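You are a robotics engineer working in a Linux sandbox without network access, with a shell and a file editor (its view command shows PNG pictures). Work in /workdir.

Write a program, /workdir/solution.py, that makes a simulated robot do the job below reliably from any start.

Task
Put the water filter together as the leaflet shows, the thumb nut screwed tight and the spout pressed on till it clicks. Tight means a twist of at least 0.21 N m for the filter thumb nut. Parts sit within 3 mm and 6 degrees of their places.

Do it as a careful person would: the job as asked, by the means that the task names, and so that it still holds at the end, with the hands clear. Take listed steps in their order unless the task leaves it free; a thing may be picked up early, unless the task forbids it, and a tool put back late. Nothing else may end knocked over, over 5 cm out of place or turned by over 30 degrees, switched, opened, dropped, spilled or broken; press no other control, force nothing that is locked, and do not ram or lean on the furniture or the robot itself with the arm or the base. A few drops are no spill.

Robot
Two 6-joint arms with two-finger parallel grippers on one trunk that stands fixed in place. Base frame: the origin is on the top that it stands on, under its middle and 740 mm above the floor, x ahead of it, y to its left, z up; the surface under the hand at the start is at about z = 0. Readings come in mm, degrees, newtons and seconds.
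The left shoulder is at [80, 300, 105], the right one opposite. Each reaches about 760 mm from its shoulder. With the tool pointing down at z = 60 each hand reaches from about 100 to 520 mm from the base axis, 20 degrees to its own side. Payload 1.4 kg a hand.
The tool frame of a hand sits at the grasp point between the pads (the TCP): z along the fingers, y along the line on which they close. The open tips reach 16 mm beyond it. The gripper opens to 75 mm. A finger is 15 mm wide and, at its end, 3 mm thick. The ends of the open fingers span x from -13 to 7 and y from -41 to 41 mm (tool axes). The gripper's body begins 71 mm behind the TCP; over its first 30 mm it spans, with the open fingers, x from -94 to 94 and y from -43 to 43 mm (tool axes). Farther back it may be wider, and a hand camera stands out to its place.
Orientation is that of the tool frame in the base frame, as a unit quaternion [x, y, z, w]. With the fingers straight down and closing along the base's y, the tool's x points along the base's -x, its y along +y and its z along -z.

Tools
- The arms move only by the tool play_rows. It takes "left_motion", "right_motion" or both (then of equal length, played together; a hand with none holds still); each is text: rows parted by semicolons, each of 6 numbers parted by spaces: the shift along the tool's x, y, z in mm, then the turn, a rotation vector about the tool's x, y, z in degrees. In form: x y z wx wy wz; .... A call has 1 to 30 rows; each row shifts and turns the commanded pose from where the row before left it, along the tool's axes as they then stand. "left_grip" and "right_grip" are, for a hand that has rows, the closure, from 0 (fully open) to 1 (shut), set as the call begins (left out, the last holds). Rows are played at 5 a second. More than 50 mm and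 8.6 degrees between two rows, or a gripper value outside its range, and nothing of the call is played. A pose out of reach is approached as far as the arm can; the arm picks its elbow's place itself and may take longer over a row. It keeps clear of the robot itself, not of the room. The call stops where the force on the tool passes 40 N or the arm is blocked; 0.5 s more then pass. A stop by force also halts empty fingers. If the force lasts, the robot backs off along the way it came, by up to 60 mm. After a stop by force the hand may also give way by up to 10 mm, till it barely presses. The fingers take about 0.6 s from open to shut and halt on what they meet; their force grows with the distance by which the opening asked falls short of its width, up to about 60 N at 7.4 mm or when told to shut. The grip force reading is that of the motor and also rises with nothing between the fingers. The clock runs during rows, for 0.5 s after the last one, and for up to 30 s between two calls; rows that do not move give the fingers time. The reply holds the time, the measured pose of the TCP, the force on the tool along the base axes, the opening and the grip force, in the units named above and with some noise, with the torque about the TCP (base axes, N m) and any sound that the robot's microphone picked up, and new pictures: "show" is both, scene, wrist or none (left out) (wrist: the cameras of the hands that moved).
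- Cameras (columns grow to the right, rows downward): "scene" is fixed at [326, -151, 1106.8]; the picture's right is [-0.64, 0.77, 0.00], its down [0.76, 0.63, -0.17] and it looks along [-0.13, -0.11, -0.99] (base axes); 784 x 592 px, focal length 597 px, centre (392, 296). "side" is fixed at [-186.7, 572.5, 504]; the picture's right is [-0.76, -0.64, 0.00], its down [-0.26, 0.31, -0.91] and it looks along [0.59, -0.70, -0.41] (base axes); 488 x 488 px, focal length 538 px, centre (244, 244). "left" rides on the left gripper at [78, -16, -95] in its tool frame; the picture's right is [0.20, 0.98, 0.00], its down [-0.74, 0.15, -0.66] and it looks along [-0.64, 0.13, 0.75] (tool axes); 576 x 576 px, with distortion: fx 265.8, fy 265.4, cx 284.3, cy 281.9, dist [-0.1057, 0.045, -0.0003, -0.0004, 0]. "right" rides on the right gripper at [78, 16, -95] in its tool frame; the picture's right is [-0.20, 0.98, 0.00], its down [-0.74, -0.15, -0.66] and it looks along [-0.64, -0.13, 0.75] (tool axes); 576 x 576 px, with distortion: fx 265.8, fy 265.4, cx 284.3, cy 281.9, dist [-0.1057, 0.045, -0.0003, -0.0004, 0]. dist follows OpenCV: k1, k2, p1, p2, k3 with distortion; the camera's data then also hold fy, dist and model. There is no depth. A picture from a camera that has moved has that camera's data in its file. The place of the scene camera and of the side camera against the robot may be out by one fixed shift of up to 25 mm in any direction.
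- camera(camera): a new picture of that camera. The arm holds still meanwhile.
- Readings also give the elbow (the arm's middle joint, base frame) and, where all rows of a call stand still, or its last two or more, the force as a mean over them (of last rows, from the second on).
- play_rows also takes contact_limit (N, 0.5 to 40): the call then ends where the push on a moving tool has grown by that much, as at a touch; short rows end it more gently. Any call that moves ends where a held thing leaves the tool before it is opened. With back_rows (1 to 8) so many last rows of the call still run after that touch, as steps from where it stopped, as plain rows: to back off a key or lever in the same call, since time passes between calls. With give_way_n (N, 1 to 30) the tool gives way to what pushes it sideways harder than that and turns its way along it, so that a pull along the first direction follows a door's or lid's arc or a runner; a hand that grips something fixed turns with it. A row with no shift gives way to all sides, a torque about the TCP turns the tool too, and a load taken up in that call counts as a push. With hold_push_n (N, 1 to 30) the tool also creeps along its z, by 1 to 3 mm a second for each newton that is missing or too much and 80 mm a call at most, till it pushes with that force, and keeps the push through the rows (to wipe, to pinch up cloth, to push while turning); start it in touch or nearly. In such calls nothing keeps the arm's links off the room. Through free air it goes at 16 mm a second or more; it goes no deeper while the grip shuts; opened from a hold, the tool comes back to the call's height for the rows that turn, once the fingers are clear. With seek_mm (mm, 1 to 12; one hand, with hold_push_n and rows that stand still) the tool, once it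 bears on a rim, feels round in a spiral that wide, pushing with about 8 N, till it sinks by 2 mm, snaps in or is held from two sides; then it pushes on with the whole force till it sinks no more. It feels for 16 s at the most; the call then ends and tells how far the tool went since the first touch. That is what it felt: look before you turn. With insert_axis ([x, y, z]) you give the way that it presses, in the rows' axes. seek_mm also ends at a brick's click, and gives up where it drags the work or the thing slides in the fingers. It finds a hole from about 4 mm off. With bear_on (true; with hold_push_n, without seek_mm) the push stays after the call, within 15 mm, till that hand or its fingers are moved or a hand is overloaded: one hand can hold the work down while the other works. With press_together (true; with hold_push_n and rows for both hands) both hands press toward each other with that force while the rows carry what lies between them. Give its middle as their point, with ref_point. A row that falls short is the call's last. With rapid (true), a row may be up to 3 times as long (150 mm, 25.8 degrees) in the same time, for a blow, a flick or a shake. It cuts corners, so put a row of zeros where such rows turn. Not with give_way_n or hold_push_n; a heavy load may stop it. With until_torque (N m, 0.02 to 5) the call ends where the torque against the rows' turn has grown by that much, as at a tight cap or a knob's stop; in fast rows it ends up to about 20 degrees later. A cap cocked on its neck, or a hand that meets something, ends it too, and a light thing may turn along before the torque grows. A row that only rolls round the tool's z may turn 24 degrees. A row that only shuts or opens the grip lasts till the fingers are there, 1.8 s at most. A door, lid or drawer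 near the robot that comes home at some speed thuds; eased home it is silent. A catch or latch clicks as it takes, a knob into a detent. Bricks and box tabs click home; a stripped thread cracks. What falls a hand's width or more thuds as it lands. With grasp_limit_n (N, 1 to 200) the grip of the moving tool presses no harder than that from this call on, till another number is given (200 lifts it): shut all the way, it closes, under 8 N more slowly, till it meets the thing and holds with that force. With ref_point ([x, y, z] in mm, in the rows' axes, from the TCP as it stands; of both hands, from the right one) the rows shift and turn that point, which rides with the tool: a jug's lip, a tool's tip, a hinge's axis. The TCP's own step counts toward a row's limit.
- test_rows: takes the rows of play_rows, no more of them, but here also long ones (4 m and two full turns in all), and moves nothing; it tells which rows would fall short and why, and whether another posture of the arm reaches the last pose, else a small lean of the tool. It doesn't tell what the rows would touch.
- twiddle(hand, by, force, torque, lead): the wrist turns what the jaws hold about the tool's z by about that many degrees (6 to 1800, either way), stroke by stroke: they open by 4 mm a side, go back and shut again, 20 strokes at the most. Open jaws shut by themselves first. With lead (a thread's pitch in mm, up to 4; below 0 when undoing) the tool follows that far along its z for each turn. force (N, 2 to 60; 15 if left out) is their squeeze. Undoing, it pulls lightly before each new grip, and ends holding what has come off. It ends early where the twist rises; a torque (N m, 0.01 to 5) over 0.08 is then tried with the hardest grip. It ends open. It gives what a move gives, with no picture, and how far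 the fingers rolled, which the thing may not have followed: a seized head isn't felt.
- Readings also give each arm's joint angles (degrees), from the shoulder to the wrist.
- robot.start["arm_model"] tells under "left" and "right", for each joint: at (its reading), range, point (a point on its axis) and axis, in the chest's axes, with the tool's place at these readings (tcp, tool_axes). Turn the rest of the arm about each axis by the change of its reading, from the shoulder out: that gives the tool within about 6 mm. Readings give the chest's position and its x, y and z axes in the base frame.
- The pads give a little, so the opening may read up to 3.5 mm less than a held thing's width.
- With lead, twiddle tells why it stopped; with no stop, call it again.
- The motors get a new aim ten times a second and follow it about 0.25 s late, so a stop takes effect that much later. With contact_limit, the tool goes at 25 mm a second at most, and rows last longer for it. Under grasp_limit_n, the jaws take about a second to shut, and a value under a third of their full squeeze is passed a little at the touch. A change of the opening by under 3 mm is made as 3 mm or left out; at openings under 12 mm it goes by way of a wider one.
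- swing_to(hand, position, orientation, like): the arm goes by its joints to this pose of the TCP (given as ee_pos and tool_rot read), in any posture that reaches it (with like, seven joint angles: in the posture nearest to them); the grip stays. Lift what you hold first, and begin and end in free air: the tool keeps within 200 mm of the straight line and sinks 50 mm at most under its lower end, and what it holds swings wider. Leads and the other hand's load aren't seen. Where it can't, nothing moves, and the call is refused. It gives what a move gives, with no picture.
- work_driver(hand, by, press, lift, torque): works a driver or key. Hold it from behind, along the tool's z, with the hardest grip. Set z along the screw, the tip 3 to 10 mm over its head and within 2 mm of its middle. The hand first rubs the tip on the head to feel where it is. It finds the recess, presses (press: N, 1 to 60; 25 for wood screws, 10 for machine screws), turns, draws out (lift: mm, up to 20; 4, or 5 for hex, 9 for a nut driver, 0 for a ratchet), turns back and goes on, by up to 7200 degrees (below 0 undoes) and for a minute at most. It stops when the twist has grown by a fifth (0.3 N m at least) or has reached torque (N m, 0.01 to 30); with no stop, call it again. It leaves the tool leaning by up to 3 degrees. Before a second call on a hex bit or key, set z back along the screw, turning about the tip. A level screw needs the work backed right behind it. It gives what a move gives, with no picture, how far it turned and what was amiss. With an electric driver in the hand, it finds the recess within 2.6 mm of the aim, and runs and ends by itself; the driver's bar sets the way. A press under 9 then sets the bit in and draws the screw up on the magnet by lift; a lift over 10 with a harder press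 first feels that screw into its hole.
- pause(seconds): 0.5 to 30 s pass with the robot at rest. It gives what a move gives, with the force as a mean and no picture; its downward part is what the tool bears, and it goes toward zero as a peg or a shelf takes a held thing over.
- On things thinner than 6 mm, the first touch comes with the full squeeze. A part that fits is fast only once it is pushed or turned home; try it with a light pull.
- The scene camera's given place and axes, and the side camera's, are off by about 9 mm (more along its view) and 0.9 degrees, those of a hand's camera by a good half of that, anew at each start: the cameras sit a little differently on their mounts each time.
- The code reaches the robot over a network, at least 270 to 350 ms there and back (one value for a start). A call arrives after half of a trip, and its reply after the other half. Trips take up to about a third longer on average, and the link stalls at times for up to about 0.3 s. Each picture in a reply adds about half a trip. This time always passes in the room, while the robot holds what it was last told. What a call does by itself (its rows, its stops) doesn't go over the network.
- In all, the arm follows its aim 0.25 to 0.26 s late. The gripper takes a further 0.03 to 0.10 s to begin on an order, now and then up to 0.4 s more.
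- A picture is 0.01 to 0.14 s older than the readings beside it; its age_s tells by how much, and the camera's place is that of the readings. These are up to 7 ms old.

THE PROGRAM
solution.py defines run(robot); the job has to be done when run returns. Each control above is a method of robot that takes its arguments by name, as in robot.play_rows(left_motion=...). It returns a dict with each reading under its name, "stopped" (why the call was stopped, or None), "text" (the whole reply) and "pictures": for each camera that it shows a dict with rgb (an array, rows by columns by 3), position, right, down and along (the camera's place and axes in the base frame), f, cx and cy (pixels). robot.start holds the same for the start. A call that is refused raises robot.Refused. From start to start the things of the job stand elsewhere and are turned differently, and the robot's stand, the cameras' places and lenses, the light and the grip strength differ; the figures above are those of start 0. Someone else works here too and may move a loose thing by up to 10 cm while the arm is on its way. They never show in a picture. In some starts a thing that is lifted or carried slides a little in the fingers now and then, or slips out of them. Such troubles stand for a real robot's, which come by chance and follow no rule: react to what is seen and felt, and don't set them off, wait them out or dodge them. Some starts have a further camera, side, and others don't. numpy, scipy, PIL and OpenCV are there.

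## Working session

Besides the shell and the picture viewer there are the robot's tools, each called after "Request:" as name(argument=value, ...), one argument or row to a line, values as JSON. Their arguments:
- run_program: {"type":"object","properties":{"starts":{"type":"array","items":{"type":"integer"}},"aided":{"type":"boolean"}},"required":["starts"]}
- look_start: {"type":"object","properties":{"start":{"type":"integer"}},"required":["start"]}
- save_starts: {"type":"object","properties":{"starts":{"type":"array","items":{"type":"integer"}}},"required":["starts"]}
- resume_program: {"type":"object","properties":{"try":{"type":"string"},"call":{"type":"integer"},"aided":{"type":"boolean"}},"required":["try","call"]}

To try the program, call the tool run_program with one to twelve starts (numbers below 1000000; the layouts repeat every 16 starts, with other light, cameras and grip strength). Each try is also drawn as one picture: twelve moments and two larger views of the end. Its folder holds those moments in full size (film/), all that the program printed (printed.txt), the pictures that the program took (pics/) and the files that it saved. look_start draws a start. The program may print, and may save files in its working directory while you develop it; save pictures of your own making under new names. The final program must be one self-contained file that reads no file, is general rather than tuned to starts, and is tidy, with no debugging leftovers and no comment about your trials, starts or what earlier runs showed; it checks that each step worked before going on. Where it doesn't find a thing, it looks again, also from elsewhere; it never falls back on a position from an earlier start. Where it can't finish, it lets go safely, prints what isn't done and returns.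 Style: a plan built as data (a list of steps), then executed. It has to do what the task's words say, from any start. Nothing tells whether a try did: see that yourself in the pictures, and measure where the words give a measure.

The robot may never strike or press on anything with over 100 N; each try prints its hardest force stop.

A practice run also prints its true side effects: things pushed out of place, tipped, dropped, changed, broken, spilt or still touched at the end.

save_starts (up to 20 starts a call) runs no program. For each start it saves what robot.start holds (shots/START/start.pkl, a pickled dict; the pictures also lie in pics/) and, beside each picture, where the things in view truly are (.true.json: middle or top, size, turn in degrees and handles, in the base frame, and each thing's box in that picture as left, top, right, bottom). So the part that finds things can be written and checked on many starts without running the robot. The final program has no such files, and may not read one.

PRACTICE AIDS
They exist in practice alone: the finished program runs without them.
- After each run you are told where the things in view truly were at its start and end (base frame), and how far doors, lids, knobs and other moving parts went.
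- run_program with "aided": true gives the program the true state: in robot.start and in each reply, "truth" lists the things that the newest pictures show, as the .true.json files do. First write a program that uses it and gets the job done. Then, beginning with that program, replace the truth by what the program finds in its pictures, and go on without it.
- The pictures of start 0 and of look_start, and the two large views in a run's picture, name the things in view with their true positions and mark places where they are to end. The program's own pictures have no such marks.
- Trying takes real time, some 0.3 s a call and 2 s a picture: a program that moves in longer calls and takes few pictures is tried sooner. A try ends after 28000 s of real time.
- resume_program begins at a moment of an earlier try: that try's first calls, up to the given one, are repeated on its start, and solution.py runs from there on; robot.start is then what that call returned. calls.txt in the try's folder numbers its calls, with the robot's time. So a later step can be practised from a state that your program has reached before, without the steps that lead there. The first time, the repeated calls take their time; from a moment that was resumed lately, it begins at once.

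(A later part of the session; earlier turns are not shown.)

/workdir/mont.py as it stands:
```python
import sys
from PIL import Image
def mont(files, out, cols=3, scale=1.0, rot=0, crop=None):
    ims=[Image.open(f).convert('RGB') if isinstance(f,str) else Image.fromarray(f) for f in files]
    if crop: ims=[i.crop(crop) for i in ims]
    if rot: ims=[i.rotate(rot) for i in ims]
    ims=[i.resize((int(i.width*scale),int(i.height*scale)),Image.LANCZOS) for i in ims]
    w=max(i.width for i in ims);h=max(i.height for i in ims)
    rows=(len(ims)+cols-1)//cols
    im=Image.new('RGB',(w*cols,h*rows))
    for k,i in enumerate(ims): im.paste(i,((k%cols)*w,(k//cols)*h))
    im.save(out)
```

Request:
run_program(
  starts=[3,4,5,7],
  aided=true,
)

```text
start 3: the program ran to its end; ended at 699 s after 252 calls; force stops 0; side effects: none; picture: runs/024_start3/film.png
truly, at the start (base frame, mm): filter base middle [326.0, 80.0, 82.0], turned 178.0 degrees; seal ring middle [206.0, 420.0, 15.0], turned -76.0 degrees; strainer disc middle [260.0, -172.0, 17.0], turned -90.0 degrees; carbon cartridge middle [380.0, -240.0, 21.0], turned -90.0 degrees; strainer disc middle [260.0, -240.0, 17.0], turned -90.0 degrees; resin cartridge middle [380.0, -308.0, 21.0], turned -90.0 degrees; strainer disc middle [260.0, -308.0, 17.0], turned -90.0 degrees; mineral cartridge middle [380.0, -172.0, 21.0], turned -90.0 degrees; filter sleeve middle [361.0, 457.0, 64.0], turned -76.0 degrees; filter lid middle [291.0, 384.0, 14.0], turned -76.0 degrees; filter thumb nut middle [231.0, 313.0, 16.0], turned -76.0 degrees; filter spout middle [366.0, 340.0, 66.0], turned -166.0 degrees; cartridge tray middle [330.0, -240.0, 9.0], turned -90.0 degrees; housing tray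 middle [291.0, 384.0, 10.0], turned -76.0 degrees; filter leaflet middle [569.0, 158.0, 133.0], turned -90.0 degrees; small yellow t-shirt middle [326.0, -488.0, 36.0], its own corners (two of the hem, then the upper outer ends) [[301.0, -536.0, 5.0], [309.0, -468.0, 5.0], [294.0, -404.0, 5.0], [367.0, -533.0, 5.0]], the middle of its top edge [344.0, -428.0, 40.0], 19% lying open
truly, at the end (base frame, mm): filter base middle [326.0, 80.0, 82.0], turned 178.0 degrees; seal ring middle [346.0, 78.0, 24.0], turned -122.0 degrees; carbon cartridge middle [346.0, 78.0, 44.0], turned -48.0 degrees; strainer disc middle [346.0, 78.0, 62.0], turned -59.0 degrees; resin cartridge middle [346.0, 79.0, 81.0], turned -34.0 degrees; strainer disc middle [346.0, 79.0, 99.0], turned 6.0 degrees; mineral cartridge middle [346.0, 78.0, 118.0], turned -72.0 degrees; filter sleeve middle [374.0, 461.0, 64.0], turned -76.0 degrees; filter lid middle [293.0, 384.0, 14.0], turned -77.0 degrees; filter thumb nut middle [232.0, 313.0, 16.0], turned -77.0 degrees; filter spout middle [364.0, 341.0, 66.0], turned -173.0 degrees; housing tray middle [293.0, 384.0, 10.0], turned -77.0 degrees; small yellow t-shirt middle [326.0, -488.0, 36.0], its own corners (two of the hem, then the upper outer ends) [[301.0, -536.0, 5.0], [309.0, -468.0, 5.0], [294.0, -404.0, 5.0], [367.0, -533.0, 5.0]], the middle of its top edge [344.0, -428.0, 40.0], 19% lying open; small washing tub middle [315.0, -480.0, 45.0], turned -90.0 degrees; cartridge tray middle [330.0, -240.0, 9.0], turned -90.0 degrees; filter leaflet middle [569.0, 158.0, 133.0], turned -90.0 degrees
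 F [2.1 0.4 1.1]
   look 54 c185 l jump [ 0.1  0.1 -0.1 -0.   0.   0.1] tr10 ba8 re8 mi8 di7 ri7 di8 CA4
   seat True [  0.4   0.1 104.1]
saved p7 at call 185
== step 8 fit the sleeve call 185 t 555 cpu 43
   choose sleeve left [ -1.1   7.5   7.    6.5 -16.3 -16.3 -16.3 -16.3]
   look 55 c187 l jump [-0.6  0.5 -0.5 -0.   0.1  0.1] tr10 sl7
   look 56 c189 l jump [-0.8  0.4 -0.2  0.   0.1  0.1] tr9 sl6
   at [-0.3 -0.2  0.2  0.5 -0.9  0.4]
   gap 55.0
   look 57 c193 l jump [ 0.1 -0.  -0.2 -0.   0.  -0. ] tr10 sl7 sp6
   in hand [-3.7  2.3  1.3 -0.7 -0.4  0.2] [-0.  -0.6]
   look 58 c195 l jump [-0.4 -0.1 -0.6  0.1  0.1 -0. ] mi9 sl6
   look 59 c197 l jump [ 0.2 -0.2 -0.  -0.  -0.  -0. ] re8 mi9 di9 sl7
   look 60 c199 l jump [ 0.2  0.1 -0.1  0.  -0.   0. ] mi9 sl7
   look 61 c201 l jump [ 0.3  0.1  0.1  0.  -0.1  0. ] mi9 sl7
fit the sleeve: the base does not show under the sleeve
   look 62 c204 l jump [ 0.1 -0.  -0.1  0.  -0.   0. ] mi9 sl7
   look 63 c206 l jump [-0.  -0.1 -0.1 -0.   0.  -0. ] re9 mi9 di9 sl6
   look 64 c208 l jump [ 0.  -0.  -0.1  0.   0.  -0. ] mi9 sl7
   look 65 c210 l jump [ 0.  -0.1 -0.1  0.   0.  -0. ] mi9 sl7
fit the sleeve: the base does not show under the sleeve
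   look 66 c213 l jump [-0.  -0.4 -0.  -0.   0.  -0. ] mi9 sl7
   look 67 c215 l jump [ 0.   0.  -0.1  0.   0.   0. ] mi9 sl7
   look 68 c217 l jump [-0.  -0.1  0.1 -0.  -0.  -0. ] mi9 sl7
   look 69 c219 l jump [-0.1 -0.1 -0.1  0.   0.  -0. ] mi9 sl7
fit the sleeve: the base does not show under the sleeve
   look 70 c222 l jump [ 0.3 -0.   0.1 -0.  -0.  -0. ] mi9 sl7
   look 71 c224 l jump [-0.2 -0.3 -0.1 -0.   0.  -0. ] mi8 sl7
   look 72 c226 l jump [-0.3  0.1  0.8  0.   0.   0.1] mi8 sl7
   look 73 c228 l jump [ 0.   0.1 -0.1  0.   0.   0. ] mi9 sl7
fit the sleeve: the base does not show under the sleeve
   look 74 c231 l jump [-0.1 -0.4  0.  -0.1 -0.1 -0. ] mi9 sl8
   look 75 c233 l jump [ 0.1  0.1  0.1  0.  -0.   0. ] mi9 sl7
   look 76 c235 l jump [ 0.1 -0.   0.1 -0.  -0.   0. ] mi8 sl6
   look 77 c237 l jump [-0.1  0.  -0.1  0.   0.  -0. ] mi8 sl6
fit the sleeve: the base does not show under the sleeve
   look 78 c240 l jump [ 0.  0. -0.  0. -0.  0.] mi8 sl6
   look 79 c242 l jump [-0.  -0.1  0.  -0.  -0.  -0. ] mi8 sl7
   look 80 c244 l jump [ 0.1  0.1 -0.1  0.   0.   0. ] mi9 sl7
   look 81 c246 l jump [ 0.2  0.3 -0.1  0.1 -0.   0. ] mi9 sl6
fit the sleeve: the base does not show under the sleeve
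STOPPED Trouble('it went wrong 6 times')
saved fail at call 246

start 4: the program ran to its end; ended at 645 s after 250 calls; force stops 0; side effects: none; picture: runs/024_start4/film.png
truly, at the start (base frame, mm): filter base middle [285.0, -258.0, 82.0], turned -4.0 degrees; seal ring middle [138.0, 109.0, 15.0], turned -73.0 degrees; strainer disc middle [210.0, -472.0, 17.0], turned -90.0 degrees; carbon cartridge middle [330.0, -540.0, 21.0], turned -90.0 degrees; strainer disc middle [210.0, -540.0, 17.0], turned -90.0 degrees; resin cartridge middle [330.0, -608.0, 21.0], turned -90.0 degrees; strainer disc middle [210.0, -608.0, 17.0], turned -90.0 degrees; mineral cartridge middle [330.0, -472.0, 21.0], turned -90.0 degrees; filter sleeve middle [291.0, 156.0, 64.0], turned -73.0 degrees; filter lid middle [225.0, 79.0, 14.0], turned -73.0 degrees; filter thumb nut middle [170.0, 4.0, 16.0], turned -73.0 degrees; filter spout middle [303.0, 40.0, 66.0], turned -163.0 degrees; filter leaflet middle [535.0, -339.0, 133.0], turned -88.0 degrees; housing tray middle [225.0, 79.0, 10.0], turned -73.0 degrees; cartridge tray middle [280.0, -540.0, 9.0], turned -90.0 degrees
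truly, at the end (base frame, mm): filter base middle [285.0, -257.0, 82.0], turned -5.0 degrees; seal ring middle [265.0, -255.0, 24.0], turned -130.0 degrees; strainer disc middle [265.0, -256.0, 25.0], turned -27.0 degrees; carbon cartridge middle [265.0, -256.0, 44.0], turned -29.0 degrees; strainer disc middle [266.0, -256.0, 62.0], turned -16.0 degrees; resin cartridge middle [266.0, -255.0, 81.0], turned -29.0 degrees; strainer disc middle [177.0, -256.0, 4.0], turned -108.0 degrees; mineral cartridge middle [265.0, -256.0, 111.0], turned -42.0 degrees; filter sleeve middle [283.0, 155.0, 64.0], turned -72.0 degrees; filter lid middle [225.0, 79.0, 14.0], turned -73.0 degrees; filter thumb nut middle [170.0, 4.0, 16.0], turned -73.0 degrees; filter spout middle [299.0, 40.0, 66.0], turned -168.0 degrees; cartridge tray middle [280.0, -540.0, 9.0], turned -90.0 degrees; orange flannel middle [-20.0, 652.0, 234.0], its own corners [[-24.0, 789.0, 144.0], [-30.0, 525.0, 144.0], [-19.0, 525.0, 149.0], [-11.0, 782.0, 149.0]], 8% lying open; small washing tub middle [265.0, -780.0, 45.0], turned -90.0 degrees; small yellow t-shirt middle [276.0, -788.0, 36.0], its own corners (two of the hem, then the upper outer ends) [[251.0, -836.0, 5.0], [259.0, -768.0, 5.0], [244.0, -704.0, 5.0], [317.0, -833.0, 5.0]], the middle of its top edge [294.0, -728.0, 40.0], 19% lying open
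3 0.5] tilt [0.8 1. ] F [ 1.7 -0.2  2. ]
   look 56 c182 r jump [-0.4 -0.3 -0.2  0.   0.1 -0.2] tr9 ba6 ri8 sp9 tr10 re6 mi8 ca8 di7 di8 di8
   seat True [-1.9 -0.7 98.5]
saved p7 at call 182
== step 8 fit the sleeve call 182 t 498 cpu 35
   choose sleeve right [-17.2 -17.2 -17.2 -17.2  -0.5   7.    7.    6.5]
   look 57 c184 r jump [ 0.8 -0.  -0.1  0.  -0.1 -0.1] sl7
   look 58 c186 r jump [-0.5  0.5  0.6  0.1 -0.   0.1] tr7 sl6
   at [-1.5  0.  -1.5  0.7  0.1 -0.9]
   gap 55.8
   look 59 c190 r jump [-0.5 -0.2 -0.7 -0.1  0.1  0. ] tr7 sl8
   in hand [-2.1 -2.7  0.8 -0.7  0.6 -1.6] [0.4 0.5]
   look 60 c192 r jump [ 0.1 -0.7 -0.2 -0.2  0.  -0.1] sl8 mi8
   look 61 c194 r jump [-0.2  0.5 -0.2  0.1  0.1  0.1] sl8 mi8
   look 62 c196 r jump [-0.   0.1 -0.   0.   0.   0. ] sl8 mi8
   look 63 c198 r jump [-0.  -0.3 -0.1 -0.1  0.  -0. ] sl8 mi8
fit the sleeve: the base does not show under the sleeve
   look 64 c201 r jump [ 0.1 -0.4  0.  -0.1 -0.  -0.1] sl8 mi8
   look 65 c203 r jump [ 0.   0.1  0.1  0.  -0.   0. ] sl8 mi8
   look 66 c205 r jump [-0.1  0.  -0.2 -0.   0.1  0. ] sl8 mi8
   look 67 c207 r jump [ 0.   0.2 -0.   0.   0.   0. ] sl8 mi7
fit the sleeve: the base does not show under the sleeve
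   look 68 c210 r jump [ 0.1 -0.1  0.1 -0.  -0.  -0. ] sl9 mi7
   look 69 c212 r jump [ 0.  0.  0.  0. -0.  0.] sl8 mi7
   look 70 c214 r jump [-0.  -0.1 -0.  -0.   0.  -0. ] sl9 mi8
   look 71 c216 r jump [-0.  0. -0.  0.  0.  0.] sl9 mi7
fit the sleeve: the base does not show under the sleeve
   look 72 c219 r jump [-0.   0.3  0.   0.1  0.   0. ] sl8 mi8
   look 73 c221 r jump [ 0.  -0.4 -0.  -0.1 -0.  -0.1] sl7 mi7
   look 74 c223 r jump [ 0.1 -0.2  0.1 -0.  -0.  -0. ] sl9 mi8
   look 75 c225 r jump [ 0.   0.4 -0.   0.1 -0.   0.1] sl8 mi7
fit the sleeve: the base does not show under the sleeve
   look 76 c228 r jump [-0.1 -0.1 -0.1 -0.   0.  -0. ] sl8 mi8
   look 77 c230 r jump [ 0.   0.2  0.1  0.  -0.   0. ] sl8 mi8
   look 78 c232 r jump [ 0.1 -0.5  0.  -0.1 -0.  -0.1] sl8 mi8
   look 79 c234 r jump [ 0.1 -0.1  0.1 -0.  -0.  -0. ] sl8 mi8
fit the sleeve: the base does not show under the sleeve
   look 80 c237 r jump [ 0.1 -0.4  0.  -0.1 -0.  -0.1] sl8 mi8
   look 81 c239 r jump [-0.   0.3 -0.   0.1  0.   0.1] sl8 mi7
   look 82 c241 r jump [-0.  -0.1 -0.1 -0.   0.  -0. ] sl9 mi8
   look 83 c243 r jump [ 0.1 -0.2 -0.  -0.  -0.  -0. ] sl8 mi8
fit the sleeve: the base does not show under the sleeve
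STOPPED Trouble('it went wrong 6 times')
saved fail at call 243

start 5: the program ran to its end; ended at 230 s after 74 calls; force stops 0; side effects: none; picture: runs/024_start5/film.png
truly, at the start (base frame, mm): filter base middle [300.0, -262.0, 82.0], turned -20.0 degrees; seal ring middle [192.0, 183.0, 15.0], turned -82.0 degrees; strainer disc middle [210.0, -422.0, 17.0], turned -90.0 degrees; carbon cartridge middle [330.0, -490.0, 21.0], turned -90.0 degrees; strainer disc middle [210.0, -490.0, 17.0], turned -90.0 degrees; resin cartridge middle [330.0, -558.0, 21.0], turned -90.0 degrees; strainer disc middle [210.0, -558.0, 17.0], turned -90.0 degrees; mineral cartridge middle [330.0, -422.0, 21.0], turned -90.0 degrees; filter sleeve middle [351.0, 204.0, 64.0], turned -82.0 degrees; filter lid middle [274.0, 139.0, 14.0], turned -82.0 degrees; filter thumb nut middle [207.0, 74.0, 16.0], turned -82.0 degrees; filter spout middle [344.0, 88.0, 66.0], turned -172.0 degrees; small washing tub middle [265.0, -730.0, 45.0], turned -90.0 degrees; small yellow t-shirt middle [276.0, -738.0, 36.0], its own corners (two of the hem, then the upper outer ends) [[251.0, -786.0, 5.0], [259.0, -718.0, 5.0], [244.0, -654.0, 5.0], [317.0, -783.0, 5.0]], the middle of its top edge [294.0, -678.0, 40.0], 19% lying open; cartridge tray middle [280.0, -490.0, 9.0], turned -90.0 degrees; housing tray middle [274.0, 139.0, 10.0], turned -82.0 degrees
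truly, at the end (base frame, mm): filter base middle [300.0, -262.0, 82.0], turned -20.0 degrees; seal ring middle [281.0, -256.0, 24.0], turned -133.0 degrees; strainer disc middle [186.0, -266.0, 4.0], turned -159.0 degrees; carbon cartridge middle [330.0, -490.0, 21.0], turned -90.0 degrees; strainer disc middle [210.0, -490.0, 17.0], turned -90.0 degrees; resin cartridge middle [330.0, -558.0, 21.0], turned -90.0 degrees; strainer disc middle [210.0, -558.0, 17.0], turned -90.0 degrees; mineral cartridge middle [330.0, -422.0, 21.0], turned -90.0 degrees; filter sleeve middle [351.0, 204.0, 64.0], turned -82.0 degrees; filter lid middle [274.0, 139.0, 14.0], turned -82.0 degrees; filter thumb nut middle [207.0, 74.0, 16.0], turned -82.0 degrees; filter spout middle [344.0, 88.0, 66.0], turned -172.0 degrees; cartridge tray middle [280.0, -490.0, 9.0], turned -90.0 degrees; housing tray middle [274.0, 139.0, 10.0], turned -82.0 degrees; small washing tub middle [265.0, -730.0, 45.0], turned -90.0 degrees; small yellow t-shirt middle [276.0, -738.0, 36.0], its own corners (two of the hem, then the upper outer ends) [[251.0, -786.0, 5.0], [259.0, -718.0, 5.0], [244.0, -654.0, 5.0], [317.0, -783.0, 5.0]], the middle of its top edge [294.0, -678.0, 40.0], 19% lying open
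  -0.   0.1] tr8 mi8 re8 di8 di7 di8 ca8
   look 15 c50 r jump [-0.2 -0.2 -0.  -0.1 -0.  -0.1] tr10 mi6 re8 di7 di8 di7
   at [ 0.4  0.2  0.1  0.1 -0.5 -2.1]
   gap 43.5
   look 16 c54 r jump [-0.4 -0.3  0.3 -0.1  0.1 -0. ] tr9 mi8 di8 DI5 ca8
   slid? False 0.5423728813559322
   slid? False 0.5084745762711864
   in hand [-0.2  1.6  0.5 -0.7  0.1 -2.1] [ 0.3 -0.3]
   look 17 c56 r jump [-0.3 -0.  -0.   0.   0.1 -0. ] tr9 ba7 mi7 ri9 di6 ca8
   to 170.0 c57 [ -0.6   0.1 172. ] sd [1.4 0.5 1. ] tilt [-0.4 -1.2] F [ 2.  -1.5  1.7]
   look 18 c58 r jump [-0.1  0.1 -0.1  0.   0.   0.1] tr9 ba7 mi8 ri9 di6 ca8
   to 154.0 c59 [ -2.   -0.1 156.8] sd [1.  0.3 0.8] tilt [ 0.7 -1.1] F [ 0.3 -0.4  5.2]
   to 124.0 c60 [  1.2  -0.2 142.3] sd [1.1 0.4 0.8] tilt [-3.8 -1.1] F [-2.9  0.6 15.9]
   to 148.31095562835657 c61 [ -0.7  -0.1 148.2] sd [1.1 0.4 0.8] tilt [ 0.1 -1.1] F [-3.  -1.4 -4.1]
   look 19 c62 r jump [-0.4 -0.2 -0.2 -0.   0.1 -0.1] tr9 ba6 mi8 ri9 DI3 ca8
   slid? False 0.46296296296296297
   slid? False 0.48865902217030693
   to 124.0 c63 [  0.1  -0.  141.3] sd [7.3 0.7 6.7] tilt [-2.  -1.2] F [-3.9 -1.  16.1]
   to 147.31218010267006 c64 [  0.2  -0.2 146.2] sd [7.3 0.7 6.7] tilt [ 0.1 -1.2] F [-2.6 -0.4 -3.7]
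   look 20 c65 r jump [ 0.  -0.1  0.  -0.  -0.  -0. ] tr10 ba7 mi8 ri9 DI4 ca8
   slid? False 0.46968224005577636
   slid? False 0.5117339006551747
   to 124.0 c66 [  0.7  -0.5 141.2] sd [10.3  1.   9.4] tilt [-2.1 -0.5] F [-3.3  0.6 17.5]
   to 147.22729102351303 c67 [  0.3   0.1 147.5] sd [10.3  1.   9.4] tilt [-0.2 -0.8] F [-3.2  0.1 -2.8]
   look 21 c68 r jump [-0.2 -0.1 -0.1 -0.   0.   0.1] tr10 ba7 mi8 ri9 DI4 ca8
   slid? False 0.5359088281135923
   slid? False 0.5068450622827139
   to 124.0 c69 [  0.5   0.4 141.1] sd [12.6  1.4 11.5] tilt [-1.7 -1.1] F [-3.6 -1.5 16.4]
   to 147.10745694412327 c70 [  0.2   0.  147.3] sd [12.6  1.3 11.5] tilt [-0. -1.] F [-2.8  0.1 -3.1]
   look 22 c71 r jump [ 0.1 -0.6  0.2 -0.2  0.1 -0.1] tr10 ba7 mi8 ri9 di6 ca8
fit the first strainer disc: the right arm does not reach far enough
fit the first strainer disc: the right arm does not reach far enough
fit the first strainer disc: the right arm does not reach far enough
fit the first strainer disc: the right arm does not reach far enough
fit the first strainer disc: the right arm does not reach far enough
fit the first strainer disc: the right arm does not reach far enough
STOPPED Trouble('it went wrong 6 times')
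saved fail at call 71
  ! 72 play_rows ['thud']

start 7: the program ran to its end; ended at 787 s after 291 calls; force stops 0; side effects: none; picture: runs/024_start7/film.png
truly, at the start (base frame, mm): filter base middle [266.0, 103.0, 82.0], turned 78.0 degrees; seal ring middle [243.0, 445.0, 15.0], turned -96.0 degrees; strainer disc middle [260.0, -172.0, 17.0], turned -90.0 degrees; carbon cartridge middle [380.0, -240.0, 21.0], turned -90.0 degrees; strainer disc middle [260.0, -240.0, 17.0], turned -90.0 degrees; resin cartridge middle [380.0, -308.0, 21.0], turned -90.0 degrees; strainer disc middle [260.0, -308.0, 17.0], turned -90.0 degrees; mineral cartridge middle [380.0, -172.0, 21.0], turned -90.0 degrees; filter sleeve middle [402.0, 427.0, 64.0], turned -96.0 degrees; filter lid middle [311.0, 382.0, 14.0], turned -96.0 degrees; filter thumb nut middle [230.0, 335.0, 16.0], turned -96.0 degrees; filter spout middle [366.0, 315.0, 66.0], turned 174.0 degrees; cartridge tray middle [330.0, -240.0, 9.0], turned -90.0 degrees; housing tray middle [311.0, 382.0, 10.0], turned -96.0 degrees; small yellow t-shirt middle [326.0, -488.0, 36.0], its own corners (two of the hem, then the upper outer ends) [[301.0, -536.0, 5.0], [309.0, -468.0, 5.0], [294.0, -404.0, 5.0], [367.0, -533.0, 5.0]], the middle of its top edge [344.0, -428.0, 40.0], 19% lying open; small washing tub middle [315.0, -480.0, 45.0], turned -90.0 degrees
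truly, at the end (base frame, mm): filter base middle [266.0, 103.0, 82.0], turned 78.0 degrees; seal ring middle [262.0, 83.0, 24.0], turned 153.0 degrees; strainer disc middle [262.0, 84.0, 25.0], turned -65.0 degrees; carbon cartridge middle [262.0, 84.0, 44.0], turned -39.0 degrees; strainer disc middle [262.0, 84.0, 62.0], turned -65.0 degrees; resin cartridge middle [262.0, 84.0, 81.0], turned -23.0 degrees; strainer disc middle [205.0, -23.0, 4.0], turned 0.0 degrees; mineral cartridge middle [262.0, 84.0, 111.0], turned -57.0 degrees; filter sleeve middle [402.0, 426.0, 64.0], turned -100.0 degrees; filter lid middle [311.0, 382.0, 14.0], turned -96.0 degrees; filter thumb nut middle [230.0, 335.0, 16.0], turned -96.0 degrees; filter spout middle [362.0, 316.0, 65.0], turned 172.0 degrees; housing tray middle [311.0, 382.0, 10.0], turned -96.0 degrees; small yellow t-shirt middle [326.0, -488.0, 36.0], its own corners (two of the hem, then the upper outer ends) [[301.0, -536.0, 5.0], [309.0, -468.0, 5.0], [294.0, -404.0, 5.0], [367.0, -533.0, 5.0]], the middle of its top edge [344.0, -428.0, 40.0], 19% lying open; small washing tub middle [315.0, -480.0, 45.0], turned -90.0 degrees; cartridge tray middle [327.0, -241.0, 9.0], turned -90.0 degrees
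ue [ -1.    0.2 101.5]
saved p7 at call 222
== step 8 fit the sleeve call 222 t 641 cpu 49
   choose sleeve left [  2.3   7.5   7.    6.5 -16.1 -16.1 -16.1 -16.1]
   look 67 c226 l jump [ 0.5 -0.3 -0.2 -0.1  0.  -0. ] tr10 sl8
   look 68 c228 l jump [ 0.4 -0.2  0.1 -0.  -0.  -0. ] tr9 sl6
   at [ 0.8  0.3  0.9  1.2 -0.9 -1.4]
   gap 55.8
   look 69 c232 l jump [ 0.1 -0.1 -0.  -0.  -0.   0. ] tr9 sl8
   in hand [-1.1  0.6 -0.4 -0.7  0.3 -1.6] [ 0.8 -0.4]
   look 70 c234 l jump [-0. -0.  0. -0.  0. -0.] mi7 re8 di8 sl9
   look 71 c236 l jump [ 0.4 -0.3  0.5 -0.1 -0.1  0. ] mi9 re9 di8 sl8
   look 72 c238 l jump [-0.1 -0.1  0.  -0.   0.  -0. ] mi9 sl8
   look 73 c240 l jump [ 0.  -0.1  0.1 -0.  -0.  -0. ] mi8 sl7
fit the sleeve: the base does not show under the sleeve
   look 74 c243 l jump [ 0.3 -0.2  0.3 -0.1 -0.1  0. ] mi8 sl8
   look 75 c245 l jump [-0.3 -0.3 -0.  -0.1  0.1 -0.1] mi9 sl8
   look 76 c247 l jump [ 0.2  0.1  0.1  0.  -0.   0. ] mi8 sl8
   look 77 c249 l jump [ 0.   0.2 -0.2  0.1  0.   0. ] mi9 re8 di8 sl8
fit the sleeve: the base does not show under the sleeve
   look 78 c252 l jump [-0.1 -0.1 -0.1 -0.   0.  -0. ] mi9 re9 di8 sl8
   look 79 c254 l jump [ 0.4  0.3  0.   0.  -0.1  0. ] mi8 re8 di8 sl9
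   look 80 c256 l jump [-0.  -0.1 -0.  -0.   0.  -0. ] mi9 re9 di8 sl8
   look 81 c258 l jump [-0.  -0.   0.1 -0.  -0.  -0. ] mi8 sl8
fit the sleeve: the base does not show under the sleeve
   look 82 c261 l jump [ 0.4  0.3  0.   0.1 -0.1  0.1] mi8 re8 di8 sl8
   look 83 c263 l jump [-0.1 -0.3  0.1 -0.1 -0.  -0. ] mi9 re8 di8 sl8
   look 84 c265 l jump [-0.1  0.1 -0.2  0.   0.  -0. ] mi8 re8 di8 sl8
   look 85 c267 l jump [-0.  -0.1  0.1 -0.  -0.  -0. ] mi9 re9 di8 sl8
fit the sleeve: the base does not show under the sleeve
   look 86 c270 l jump [ 0.  -0.   0.1 -0.  -0.   0. ] mi8 sl8
   look 87 c272 l jump [ 0.  -0.1  0.  -0.  -0.  -0. ] mi8 re9 di9 sl8
   look 88 c274 l jump [-0.1 -0.1 -0.1 -0.   0.  -0. ] mi8 re8 di8 sl8
   look 89 c276 l jump [ 0.  -0.1  0.1 -0.  -0.  -0. ] mi9 re8 di8 sl8
fit the sleeve: the base does not show under the sleeve
   look 90 c279 l jump [ 0.3  0.3 -0.   0.1 -0.   0. ] mi8 re9 di9 sl8
   look 91 c281 l jump [ 0.2  0.2  0.   0.  -0.   0. ] mi8 re9 di8 sl9
   look 92 c283 l jump [ 0.  -0.1  0.1 -0.  -0.  -0. ] mi9 re9 di8 sl8
   look 93 c285 l jump [ 0.   0.1 -0.1  0.   0.   0. ] mi8 re9 di9 sl8
fit the sleeve: the base does not show under the sleeve
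STOPPED Trouble('it went wrong 6 times')
saved fail at call 285
```

```bash
cd /workdir; for s in 4 7; do echo START $s; sed -n '/== step 6/,/== step 8/p' runs/024_start$s/printed.txt | cut -c1-150 | head -60; done; grep -n -B3 -A12 '== step 2' runs/024_start5/printed.txt | cut -c1-150
```

```text
START 4
== step 6 fit the third strainer disc call 129 t 370 cpu 29
   choose disc right [-17.3 -17.3 -17.3 -17.3   7.8   7.5   7.    6.5]
   look 40 c131 r jump [ 0.2 -0.5 -0.  -0.1  0.  -0. ] tr9 di9
   look 41 c133 r jump [ 0.3 -0.  -0.  -0.  -0.   0. ] tr8 di8
   at [ 0.1 -0.6  0.9  1.4  1.3  1.9]
   gap 43.6
   look 42 c137 r jump [-0.1 -0.2  0.1 -0.  -0.  -0. ] tr10 di7
   in hand [ 0.1  0.2  1.4 -0.6 -1.7  2.4] [-0.2 -1. ]
   look 43 c139 r jump [-0.   0.8  0.1  0.2 -0.   0. ] tr9 ba7 ri8 sp9 tr10 re7 mi10 ca7 di8 di8 DI5
   slid? True 0.7096774193548387
   to 170.0 c140 [  0.2   0.2 170.6] sd [1.  0.3 0.8] tilt [1.4 0.3] F [ 1.9 -0.3  1.9]
   look 44 c141 r jump [ 0.1  0.  -0.   0.  -0.   0. ] tr10 ba6 ri7 sp9 tr10 re8 mi10 ca7 di9 di9 DI5
   slid? True 0.6227258608780004
   to 169.0 c142 [ -0.2   0.3 169.6] sd [1.1 0.3 0.9] tilt [-1.6 -1. ] F [ 0.9 -0.1  0.4]
   to 154.0 c143 [ -3.5  -0.3 156. ] sd [1.1 0.3 0.9] tilt [ 0.  -0.9] F [ 1.3 -1.1  6.1]
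   to 124.0 c144 [ -3.1  -0.5 126.3] sd [1.2 0.4 1. ] tilt [-0.4 -0.8] F [-0.4 -0.7  2.6]
   to 97.0 c145 [ -4.2  -0.2 103.2] sd [1.2 0.4 1. ] tilt [-0.  -0.8] F [-0.9 -1.  11. ]
   to 109.1324060964648 c146 [ -3.9   0.  105.7] sd [1.2 0.4 1. ] tilt [-0.2 -0.8] F [-2.5 -0.9 -3.7]
   look 45 c147 r jump [-0.  -1.1 -0.3 -0.2  0.  -0.2] tr9 ba6 ri7 sp8 tr10 re10 mi9 ca8 di8 di9 DI4
   slid? True 0.5676430704609251
   to 97.0 c148 [ -6.8  -2.2 104. ] sd [0.9 0.4 1.1] tilt [ 1.1 -0.2] F [-3.9  0.6  1.8]
   to 109.99423887679488 c149 [ -5.7  -0.3 109.3] sd [0.9 0.4 1.1] tilt [0.8 0.2] F [-5.1 -0.6 -3.5]
   look 46 c150 r jump [ 0.1 -0.   0.2 -0.  -0.1  0.1] ba6 ri7 tr9 mi9 ca8 DI4 di6 DI4
   slid? True 0.4989766806554716
   to 97.0 c151 [-13.1  -1.4 105.7] sd [0.9 0.4 1.4] tilt [2.9 0.8] F [-6.9  0.4  0.2]
   to 111.62297324709377 c152 [-12.7  -1.7 115.1] sd [0.9 0.4 1.4] tilt [3.5 0.7] F [-8.7  0.5 -4.4]
   look 47 c153 r jump [-0.1  0.3  0.3  0.   0.   0. ] tr9 ba7 ri9 tr7 mi10 di6
   to 97.0 c154 [-14.3   0.3 103.8] sd [0.7 0.3 1.1] tilt [4.5 0.5] F [-0.1 -0.5  4. ]
   to 109.69923980415552 c155 [ -7.3  -0.2 111.3] sd [0.7 0.4 1.1] tilt [3.1 0.7] F [-5.9  1.  -4.1]
   look 48 c156 r jump [-0.5 -0.   0.1 -0.   0.1 -0. ] tr9 BA5 ri6 tr8 mi10 ca6 di6 di6
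   to 97.0 c157 [-12.9   0.7  99.9] sd [0.7 0.3 1. ] tilt [2.5 0.2] F [ 0.8 -0.2  2.5]
   look 49 c160 r jump [ 0.3 -0.1  0.  -0.  -0.1  0. ] tr9 ba8 ri8 sp9 tr10 re8 mi10 CA4 DI5 di6 DI4
   look 50 c162 r jump [ 0.2  0.   0.3 -0.  -0.1  0. ] ba7 ri7 nu9 re7 ca8 di7 DI3 DI4
   seat False [ 0.  0. 96.]
   scan 0.10944947874543125 [-0.7 -0.7 96. ]
saved p6 at call 162
== step 7 fit the mineral cartridge call 162 t 448 cpu 33
   choose mineral cartridge right [-17.3 -17.3 -17.3 -17.3   4.8   7.5   7.    6.5]
   look 51 c165 r jump [ 0.2  0.8 -0.6  0.2 -0.  -0. ] tr9 mi8
   look 52 c167 r jump [ 0.1  0.1  0.1 -0.  -0.   0. ] tr8 mi7
   at [ 0.5 -0.6  0.4 -0.2 -0.3 -0.2]
   gap 43.8
   look 53 c171 r jump [ 0.1 -0.5  0.4 -0.2 -0.  -0. ] tr9 mi8
   in hand [-0.   0.5 -0.1 -1.   1.1 -0.1] [ 0.5 -1.1]
   look 54 c173 r jump [-0.4 -0.  -0.1 -0.   0.1  0. ] tr10 ba7 ri8 sp9 tr10 re7 mi9 ca6 di6 DI5 DI4
   to 170.0 c174 [ -0.9   0.1 168.9] sd [0.6 0.3 0.4] tilt [0.5 0.8] F [1.4 0.3 2.8]
   look 55 c175 r jump [-0.1  0.1 -0.  -0.   0.   0.1] tr9 ba7 ri8 sp9 tr10 re7 mi9 ca8 di5 di8 DI4
   to 169.0 c176 [  0.    0.2 168.9] sd [0.5 0.3 0.4] tilt [0.4 1.1] F [-1.1  0.2 -0.2]
   to 154.0 c177 [  1.4  -0.  155.1] sd [0.6 0.3 0.4] tilt [1.  1.1] F [1.8 0.4 1.5]
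   to 124.0 c178 [  0.4   0.1 125.3] sd [0.6 0.3 0.5] tilt [-0.2  1. ] F [2.9 0.6 2.5]
   to 104.0 c179 [ -0.6  -0.2 102.5] sd [0.7 0.3 0.5] tilt [0.8 1. ] F [ 1.7 -0.2  2. ]
   look 56 c182 r jump [-0.4 -0.3 -0.2  0.   0.1 -0.2] tr9 ba6 ri8 sp9 tr10 re6 mi8 ca8 di7 di8 di8
   seat True [-1.9 -0.7 98.5]
saved p7 at call 182
== step 8 fit the sleeve call 182 t 498 cpu 35
START 7
== step 6 fit the third strainer disc call 182 t 539 cpu 44
   choose disc right [-16.8 -16.8 -16.8  -1.2  -4.    6.9   5.8   5.1]
   look 53 c184 r jump [-0.5  0.3 -0.5  0.   0.1  0. ] tr8 mi9 di9
   look 54 c186 r jump [-0.7 -0.1 -0.5 -0.   0.1 -0. ] tr8 di8
   at [ 2.6 -1.2  2.3 -0.  -0.6 -1. ]
   gap 43.4
   look 55 c190 r jump [ 0.1  0.2 -0.1  0.  -0.   0. ] tr9 mi9 di7
   in hand [ 3.7  0.   1.2 -0.5  1.3 -0.9] [-2.2 -0.9]
   look 56 c192 r jump [ 0.4  0.1  0.1  0.  -0.1 -0. ] ba8 re8 ri8 di6 di6 ca7 di6 nu10 sp8
   look 57 c194 r jump [-0.1 -0.1 -0.1 -0.  -0.   0.1] ba8 re8 ri8 di7 DI5 ca8 di6 nu10 sp7
   to 170.0 c195 [ -7.5   1.  160.6] sd [0.8 0.5 0.6] tilt [ 3.3 -0.3] F [4.1 1.6 4.3]
   look 58 c196 r jump [-0.3  0.4 -0.2  0.  -0.   0.1] tr9 ba7 re7 li10 ri7 di7 di6 ca8 DI4 nu10 sp8
   slid? False 0.45161290322580644
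   slid? True 0.7010326046679014
   to 169.0 c197 [-113.3   -1.8   92.1] sd [0.8 0.5 0.9] tilt [1.2 1.3] F [-1.1 -1.4  0.8]
  ! 198 play_rows ['thud']
   look 59 c200 r jump [ 0.2  0.1 -0.4 -0.1 -0.   0.1] ba9 mi10 re9 ri7 di6 di9 ca6 DI5
   look 60 c202 r jump [ 0.4 -0.1 -0.2 -0.1 -0.1 -0. ] ba7 re7 ri9 di6 di6 CA4 DI5 sp6
   seat False [-0. -0. 96.]
   scan 0.0963268282290187 [-1.4  0.7 96. ]
saved p6 at call 202
== step 7 fit the mineral cartridge call 202 t 592 cpu 47
   choose mineral cartridge right [-16.8 -16.8   7.    6.5 -16.1   7.5   7.    6.5]
   look 61 c205 r jump [ 0.9 -0.3  0.3 -0.  -0.2 -0.1] tr10 mi8
   look 62 c207 r jump [ 0.3 -0.1  0.   0.  -0.  -0. ] tr10 mi8
   at [-0.4 -0.9  0.5  0.4 -1.   3.4]
   gap 43.7
   look 63 c211 r jump [-0.2  0.2 -0.1  0.   0.  -0. ] tr10 mi8
   in hand [-0.3  0.3  1.   1.1  2.2  3.9] [ 0.  -0.7]
   look 64 c213 r jump [ 0.2  0.2  0.   0.  -0.  -0. ] ba8 mi8 re9 ri8 di8 di6 ca8 DI4 nu10
   to 170.0 c214 [ -2.2  -0.3 158.5] sd [0.6 0.5 0.5] tilt [1.3 0.4] F [ 2.7 -0.5  1.4]
   look 65 c215 r jump [-0.7  0.3 -0.2 -0.   0.1  0.1] tr10 ba7 mi8 re8 li10 ri8 di8 di7 ca8 DI5 nu10
   to 169.0 c216 [  0.5  -0.2 169.6] sd [0.5 0.4 0.4] tilt [-0.5  0.9] F [-2.1  0.5 -3.4]
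   to 154.0 c217 [ -2.4  -0.2 152.1] sd [0.6 0.4 0.5] tilt [1.3 0.9] F [ 2.2 -0.9  2.3]
   to 124.0 c218 [ -0.   -0.7 122.9] sd [0.6 0.4 0.5] tilt [2.2 0.8] F [5.7 0.7 1.5]
   to 104.0 c219 [  0.8  -0.4 106.1] sd [0.6 0.5 0.6] tilt [0.  0.7] F [ 5.6 -0.7  2.2]
   look 66 c222 r jump [ 0.6 -0.2  0.4  0.1 -0.1 -0.1] ba8 mi6 re7 ri7 di7 di6 ca8 di8 nu10 sp8
   seat True [ -1.    0.2 101.5]
saved p7 at call 222
== step 8 fit the sleeve call 222 t 641 cpu 49
41-   look 13 c45 r jump [-0.1 -0.3 -0.2 -0.1  0.  -0. ] ba7 ri9
42-   seat True [-0.4  0.1 21.7]
43-saved p1 at call 45
44:== step 2 fit the first strainer disc call 45 t 156 cpu 21
45-   choose disc right [-17.3 -17.3 -17.3 -17.3   7.3   6.9   5.8   5.1]
46-   look 14 c48 r jump [-0.2  0.4  0.   0.  -0.   0.1] tr8 mi8 re8 di8 di7 di8 ca8
47-   look 15 c50 r jump [-0.2 -0.2 -0.  -0.1 -0.  -0.1] tr10 mi6 re8 di7 di8 di7
48-   at [ 0.4  0.2  0.1  0.1 -0.5 -2.1]
49-   gap 43.5
50-   look 16 c54 r jump [-0.4 -0.3  0.3 -0.1  0.1 -0. ] tr9 mi8 di8 DI5 ca8
51-   slid? False 0.5423728813559322
52-   slid? False 0.5084745762711864
53-   in hand [-0.2  1.6  0.5 -0.7  0.1 -2.1] [ 0.3 -0.3]
54-   look 17 c56 r jump [-0.3 -0.  -0.   0.   0.1 -0. ] tr9 ba7 mi7 ri9 di6 ca8
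55-   to 170.0 c57 [ -0.6   0.1 172. ] sd [1.4 0.5 1. ] tilt [-0.4 -1.2] F [ 2.  -1.5  1.7]
56-   look 18 c58 r jump [-0.1  0.1 -0.1  0.   0.   0.1] tr9 ba7 mi8 ri9 di6 ca8
```

```bash
cd /workdir && cat dev.py | head -70; cat > crop.py <<'EOF'
import sys,glob,cv2,numpy as np
def crops(items,out='v/a.png',box=(376,476,776,876),cols=4,scale=1.0):
    ims=[]
    for run,n in items:
        p=glob.glob('/workdir/runs/%s/o%03d_*.jpg'%(run,n))[0]
        im=cv2.imread(p)[box[1]:box[3],box[0]:box[2]]
        im=cv2.resize(im,None,fx=scale,fy=scale,interpolation=cv2.INTER_CUBIC if scale>1 else cv2.INTER_AREA)
        cv2.putText(im,'%s %d'%(run,n),(4,16),0,.5,(0,0,255),1);ims.append(im)
    while len(ims)%cols: ims.append(ims[0]*0)
    cv2.imwrite(out,np.vstack([np.hstack(ims[i:i+cols]) for i in range(0,len(ims),cols)]))
EOF
python3 -c "
from crop import crops
crops([('024_start5',n) for n in (15,16,17,18,19,22)],cols=3,box=(400,540,720,860),scale=1.5)"
```

```text
import glob,pickle,json,sys,os
exec(''.join(open(f).read() for f in sorted(glob.glob('/workdir/src/*.py'))))
from mont import mont
from PIL import Image
np.set_printoptions(suppress=True,linewidth=200,precision=2)
def overlay(view,pixels,crop=None,scale=3,w=None,gamma=0.7,size=None,rot=False):
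    if crop is None:
        c=(pixels.min(0)+pixels.max(0))/2; h=np.ptp(pixels,axis=0).max()/2+15
        crop=np.r_[c-h,c+h]
    x0,y0,x1,y1=crop
    if size: scale=size/(x1-x0)
    M=np.array([[scale,0,-x0*scale],[0,scale,-y0*scale]],float)
    im=cv2.warpAffine(view.rgb,M,(int(round((x1-x0)*scale)),int(round((y1-y0)*scale))),flags=cv2.INTER_CUBIC)
    im=(255*(im/255)**gamma).astype(np.uint8)
    for i,p in enumerate(pixels):
        q=(p-[x0,y0])*scale
        col=(0,255,0) if w is None or w[i]>0.4 else (255,0,255)
        cv2.circle(im,(int(q[0]*8),int(q[1]*8)),8,col,-1,cv2.LINE_AA,3)
    return im[::-1,::-1].copy() if rot else im
class Still:
    def __init__(s,p): s.pose=p
    def jacobian(s): return np.zeros((6,1))
def loadview(f):
    pic,ax,o,op,things,truth=pickle.load(open(f,'rb'))
    v=View(pic,Still(Pose(ax,o)));v.open=op.astype(np.float32)
    return v,[(k,Pose(a,p),fd) for k,a,p,fd in things],truth
def zoomthing(f,kind,size=600,pick=0,shape=None,dots=True,gamma=0.8):
    v,T,_=loadview(f);c=sorted([p for k,p,_ in T if k==kind],key=lambda p:np.linalg.norm(p.origin-v.eye.origin))[pick]
    sh=shape or SHAPES[kind];pts,fa=sh.facing(c.inverse()(v.eye.origin));fa&=~sh.hides(c.inverse()(v.eye.origin),pts,-.7)
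    px=v.project(v.eye.inverse()(c(pts[fa])))
    cc=(px.min(0)+px.max(0))/2;h=np.ptp(px,axis=0).max()/2+12
    return overlay(v,px if dots else px[:0],np.r_[cc-h,cc+h],size=size,rot=True,gamma=gamma)
```

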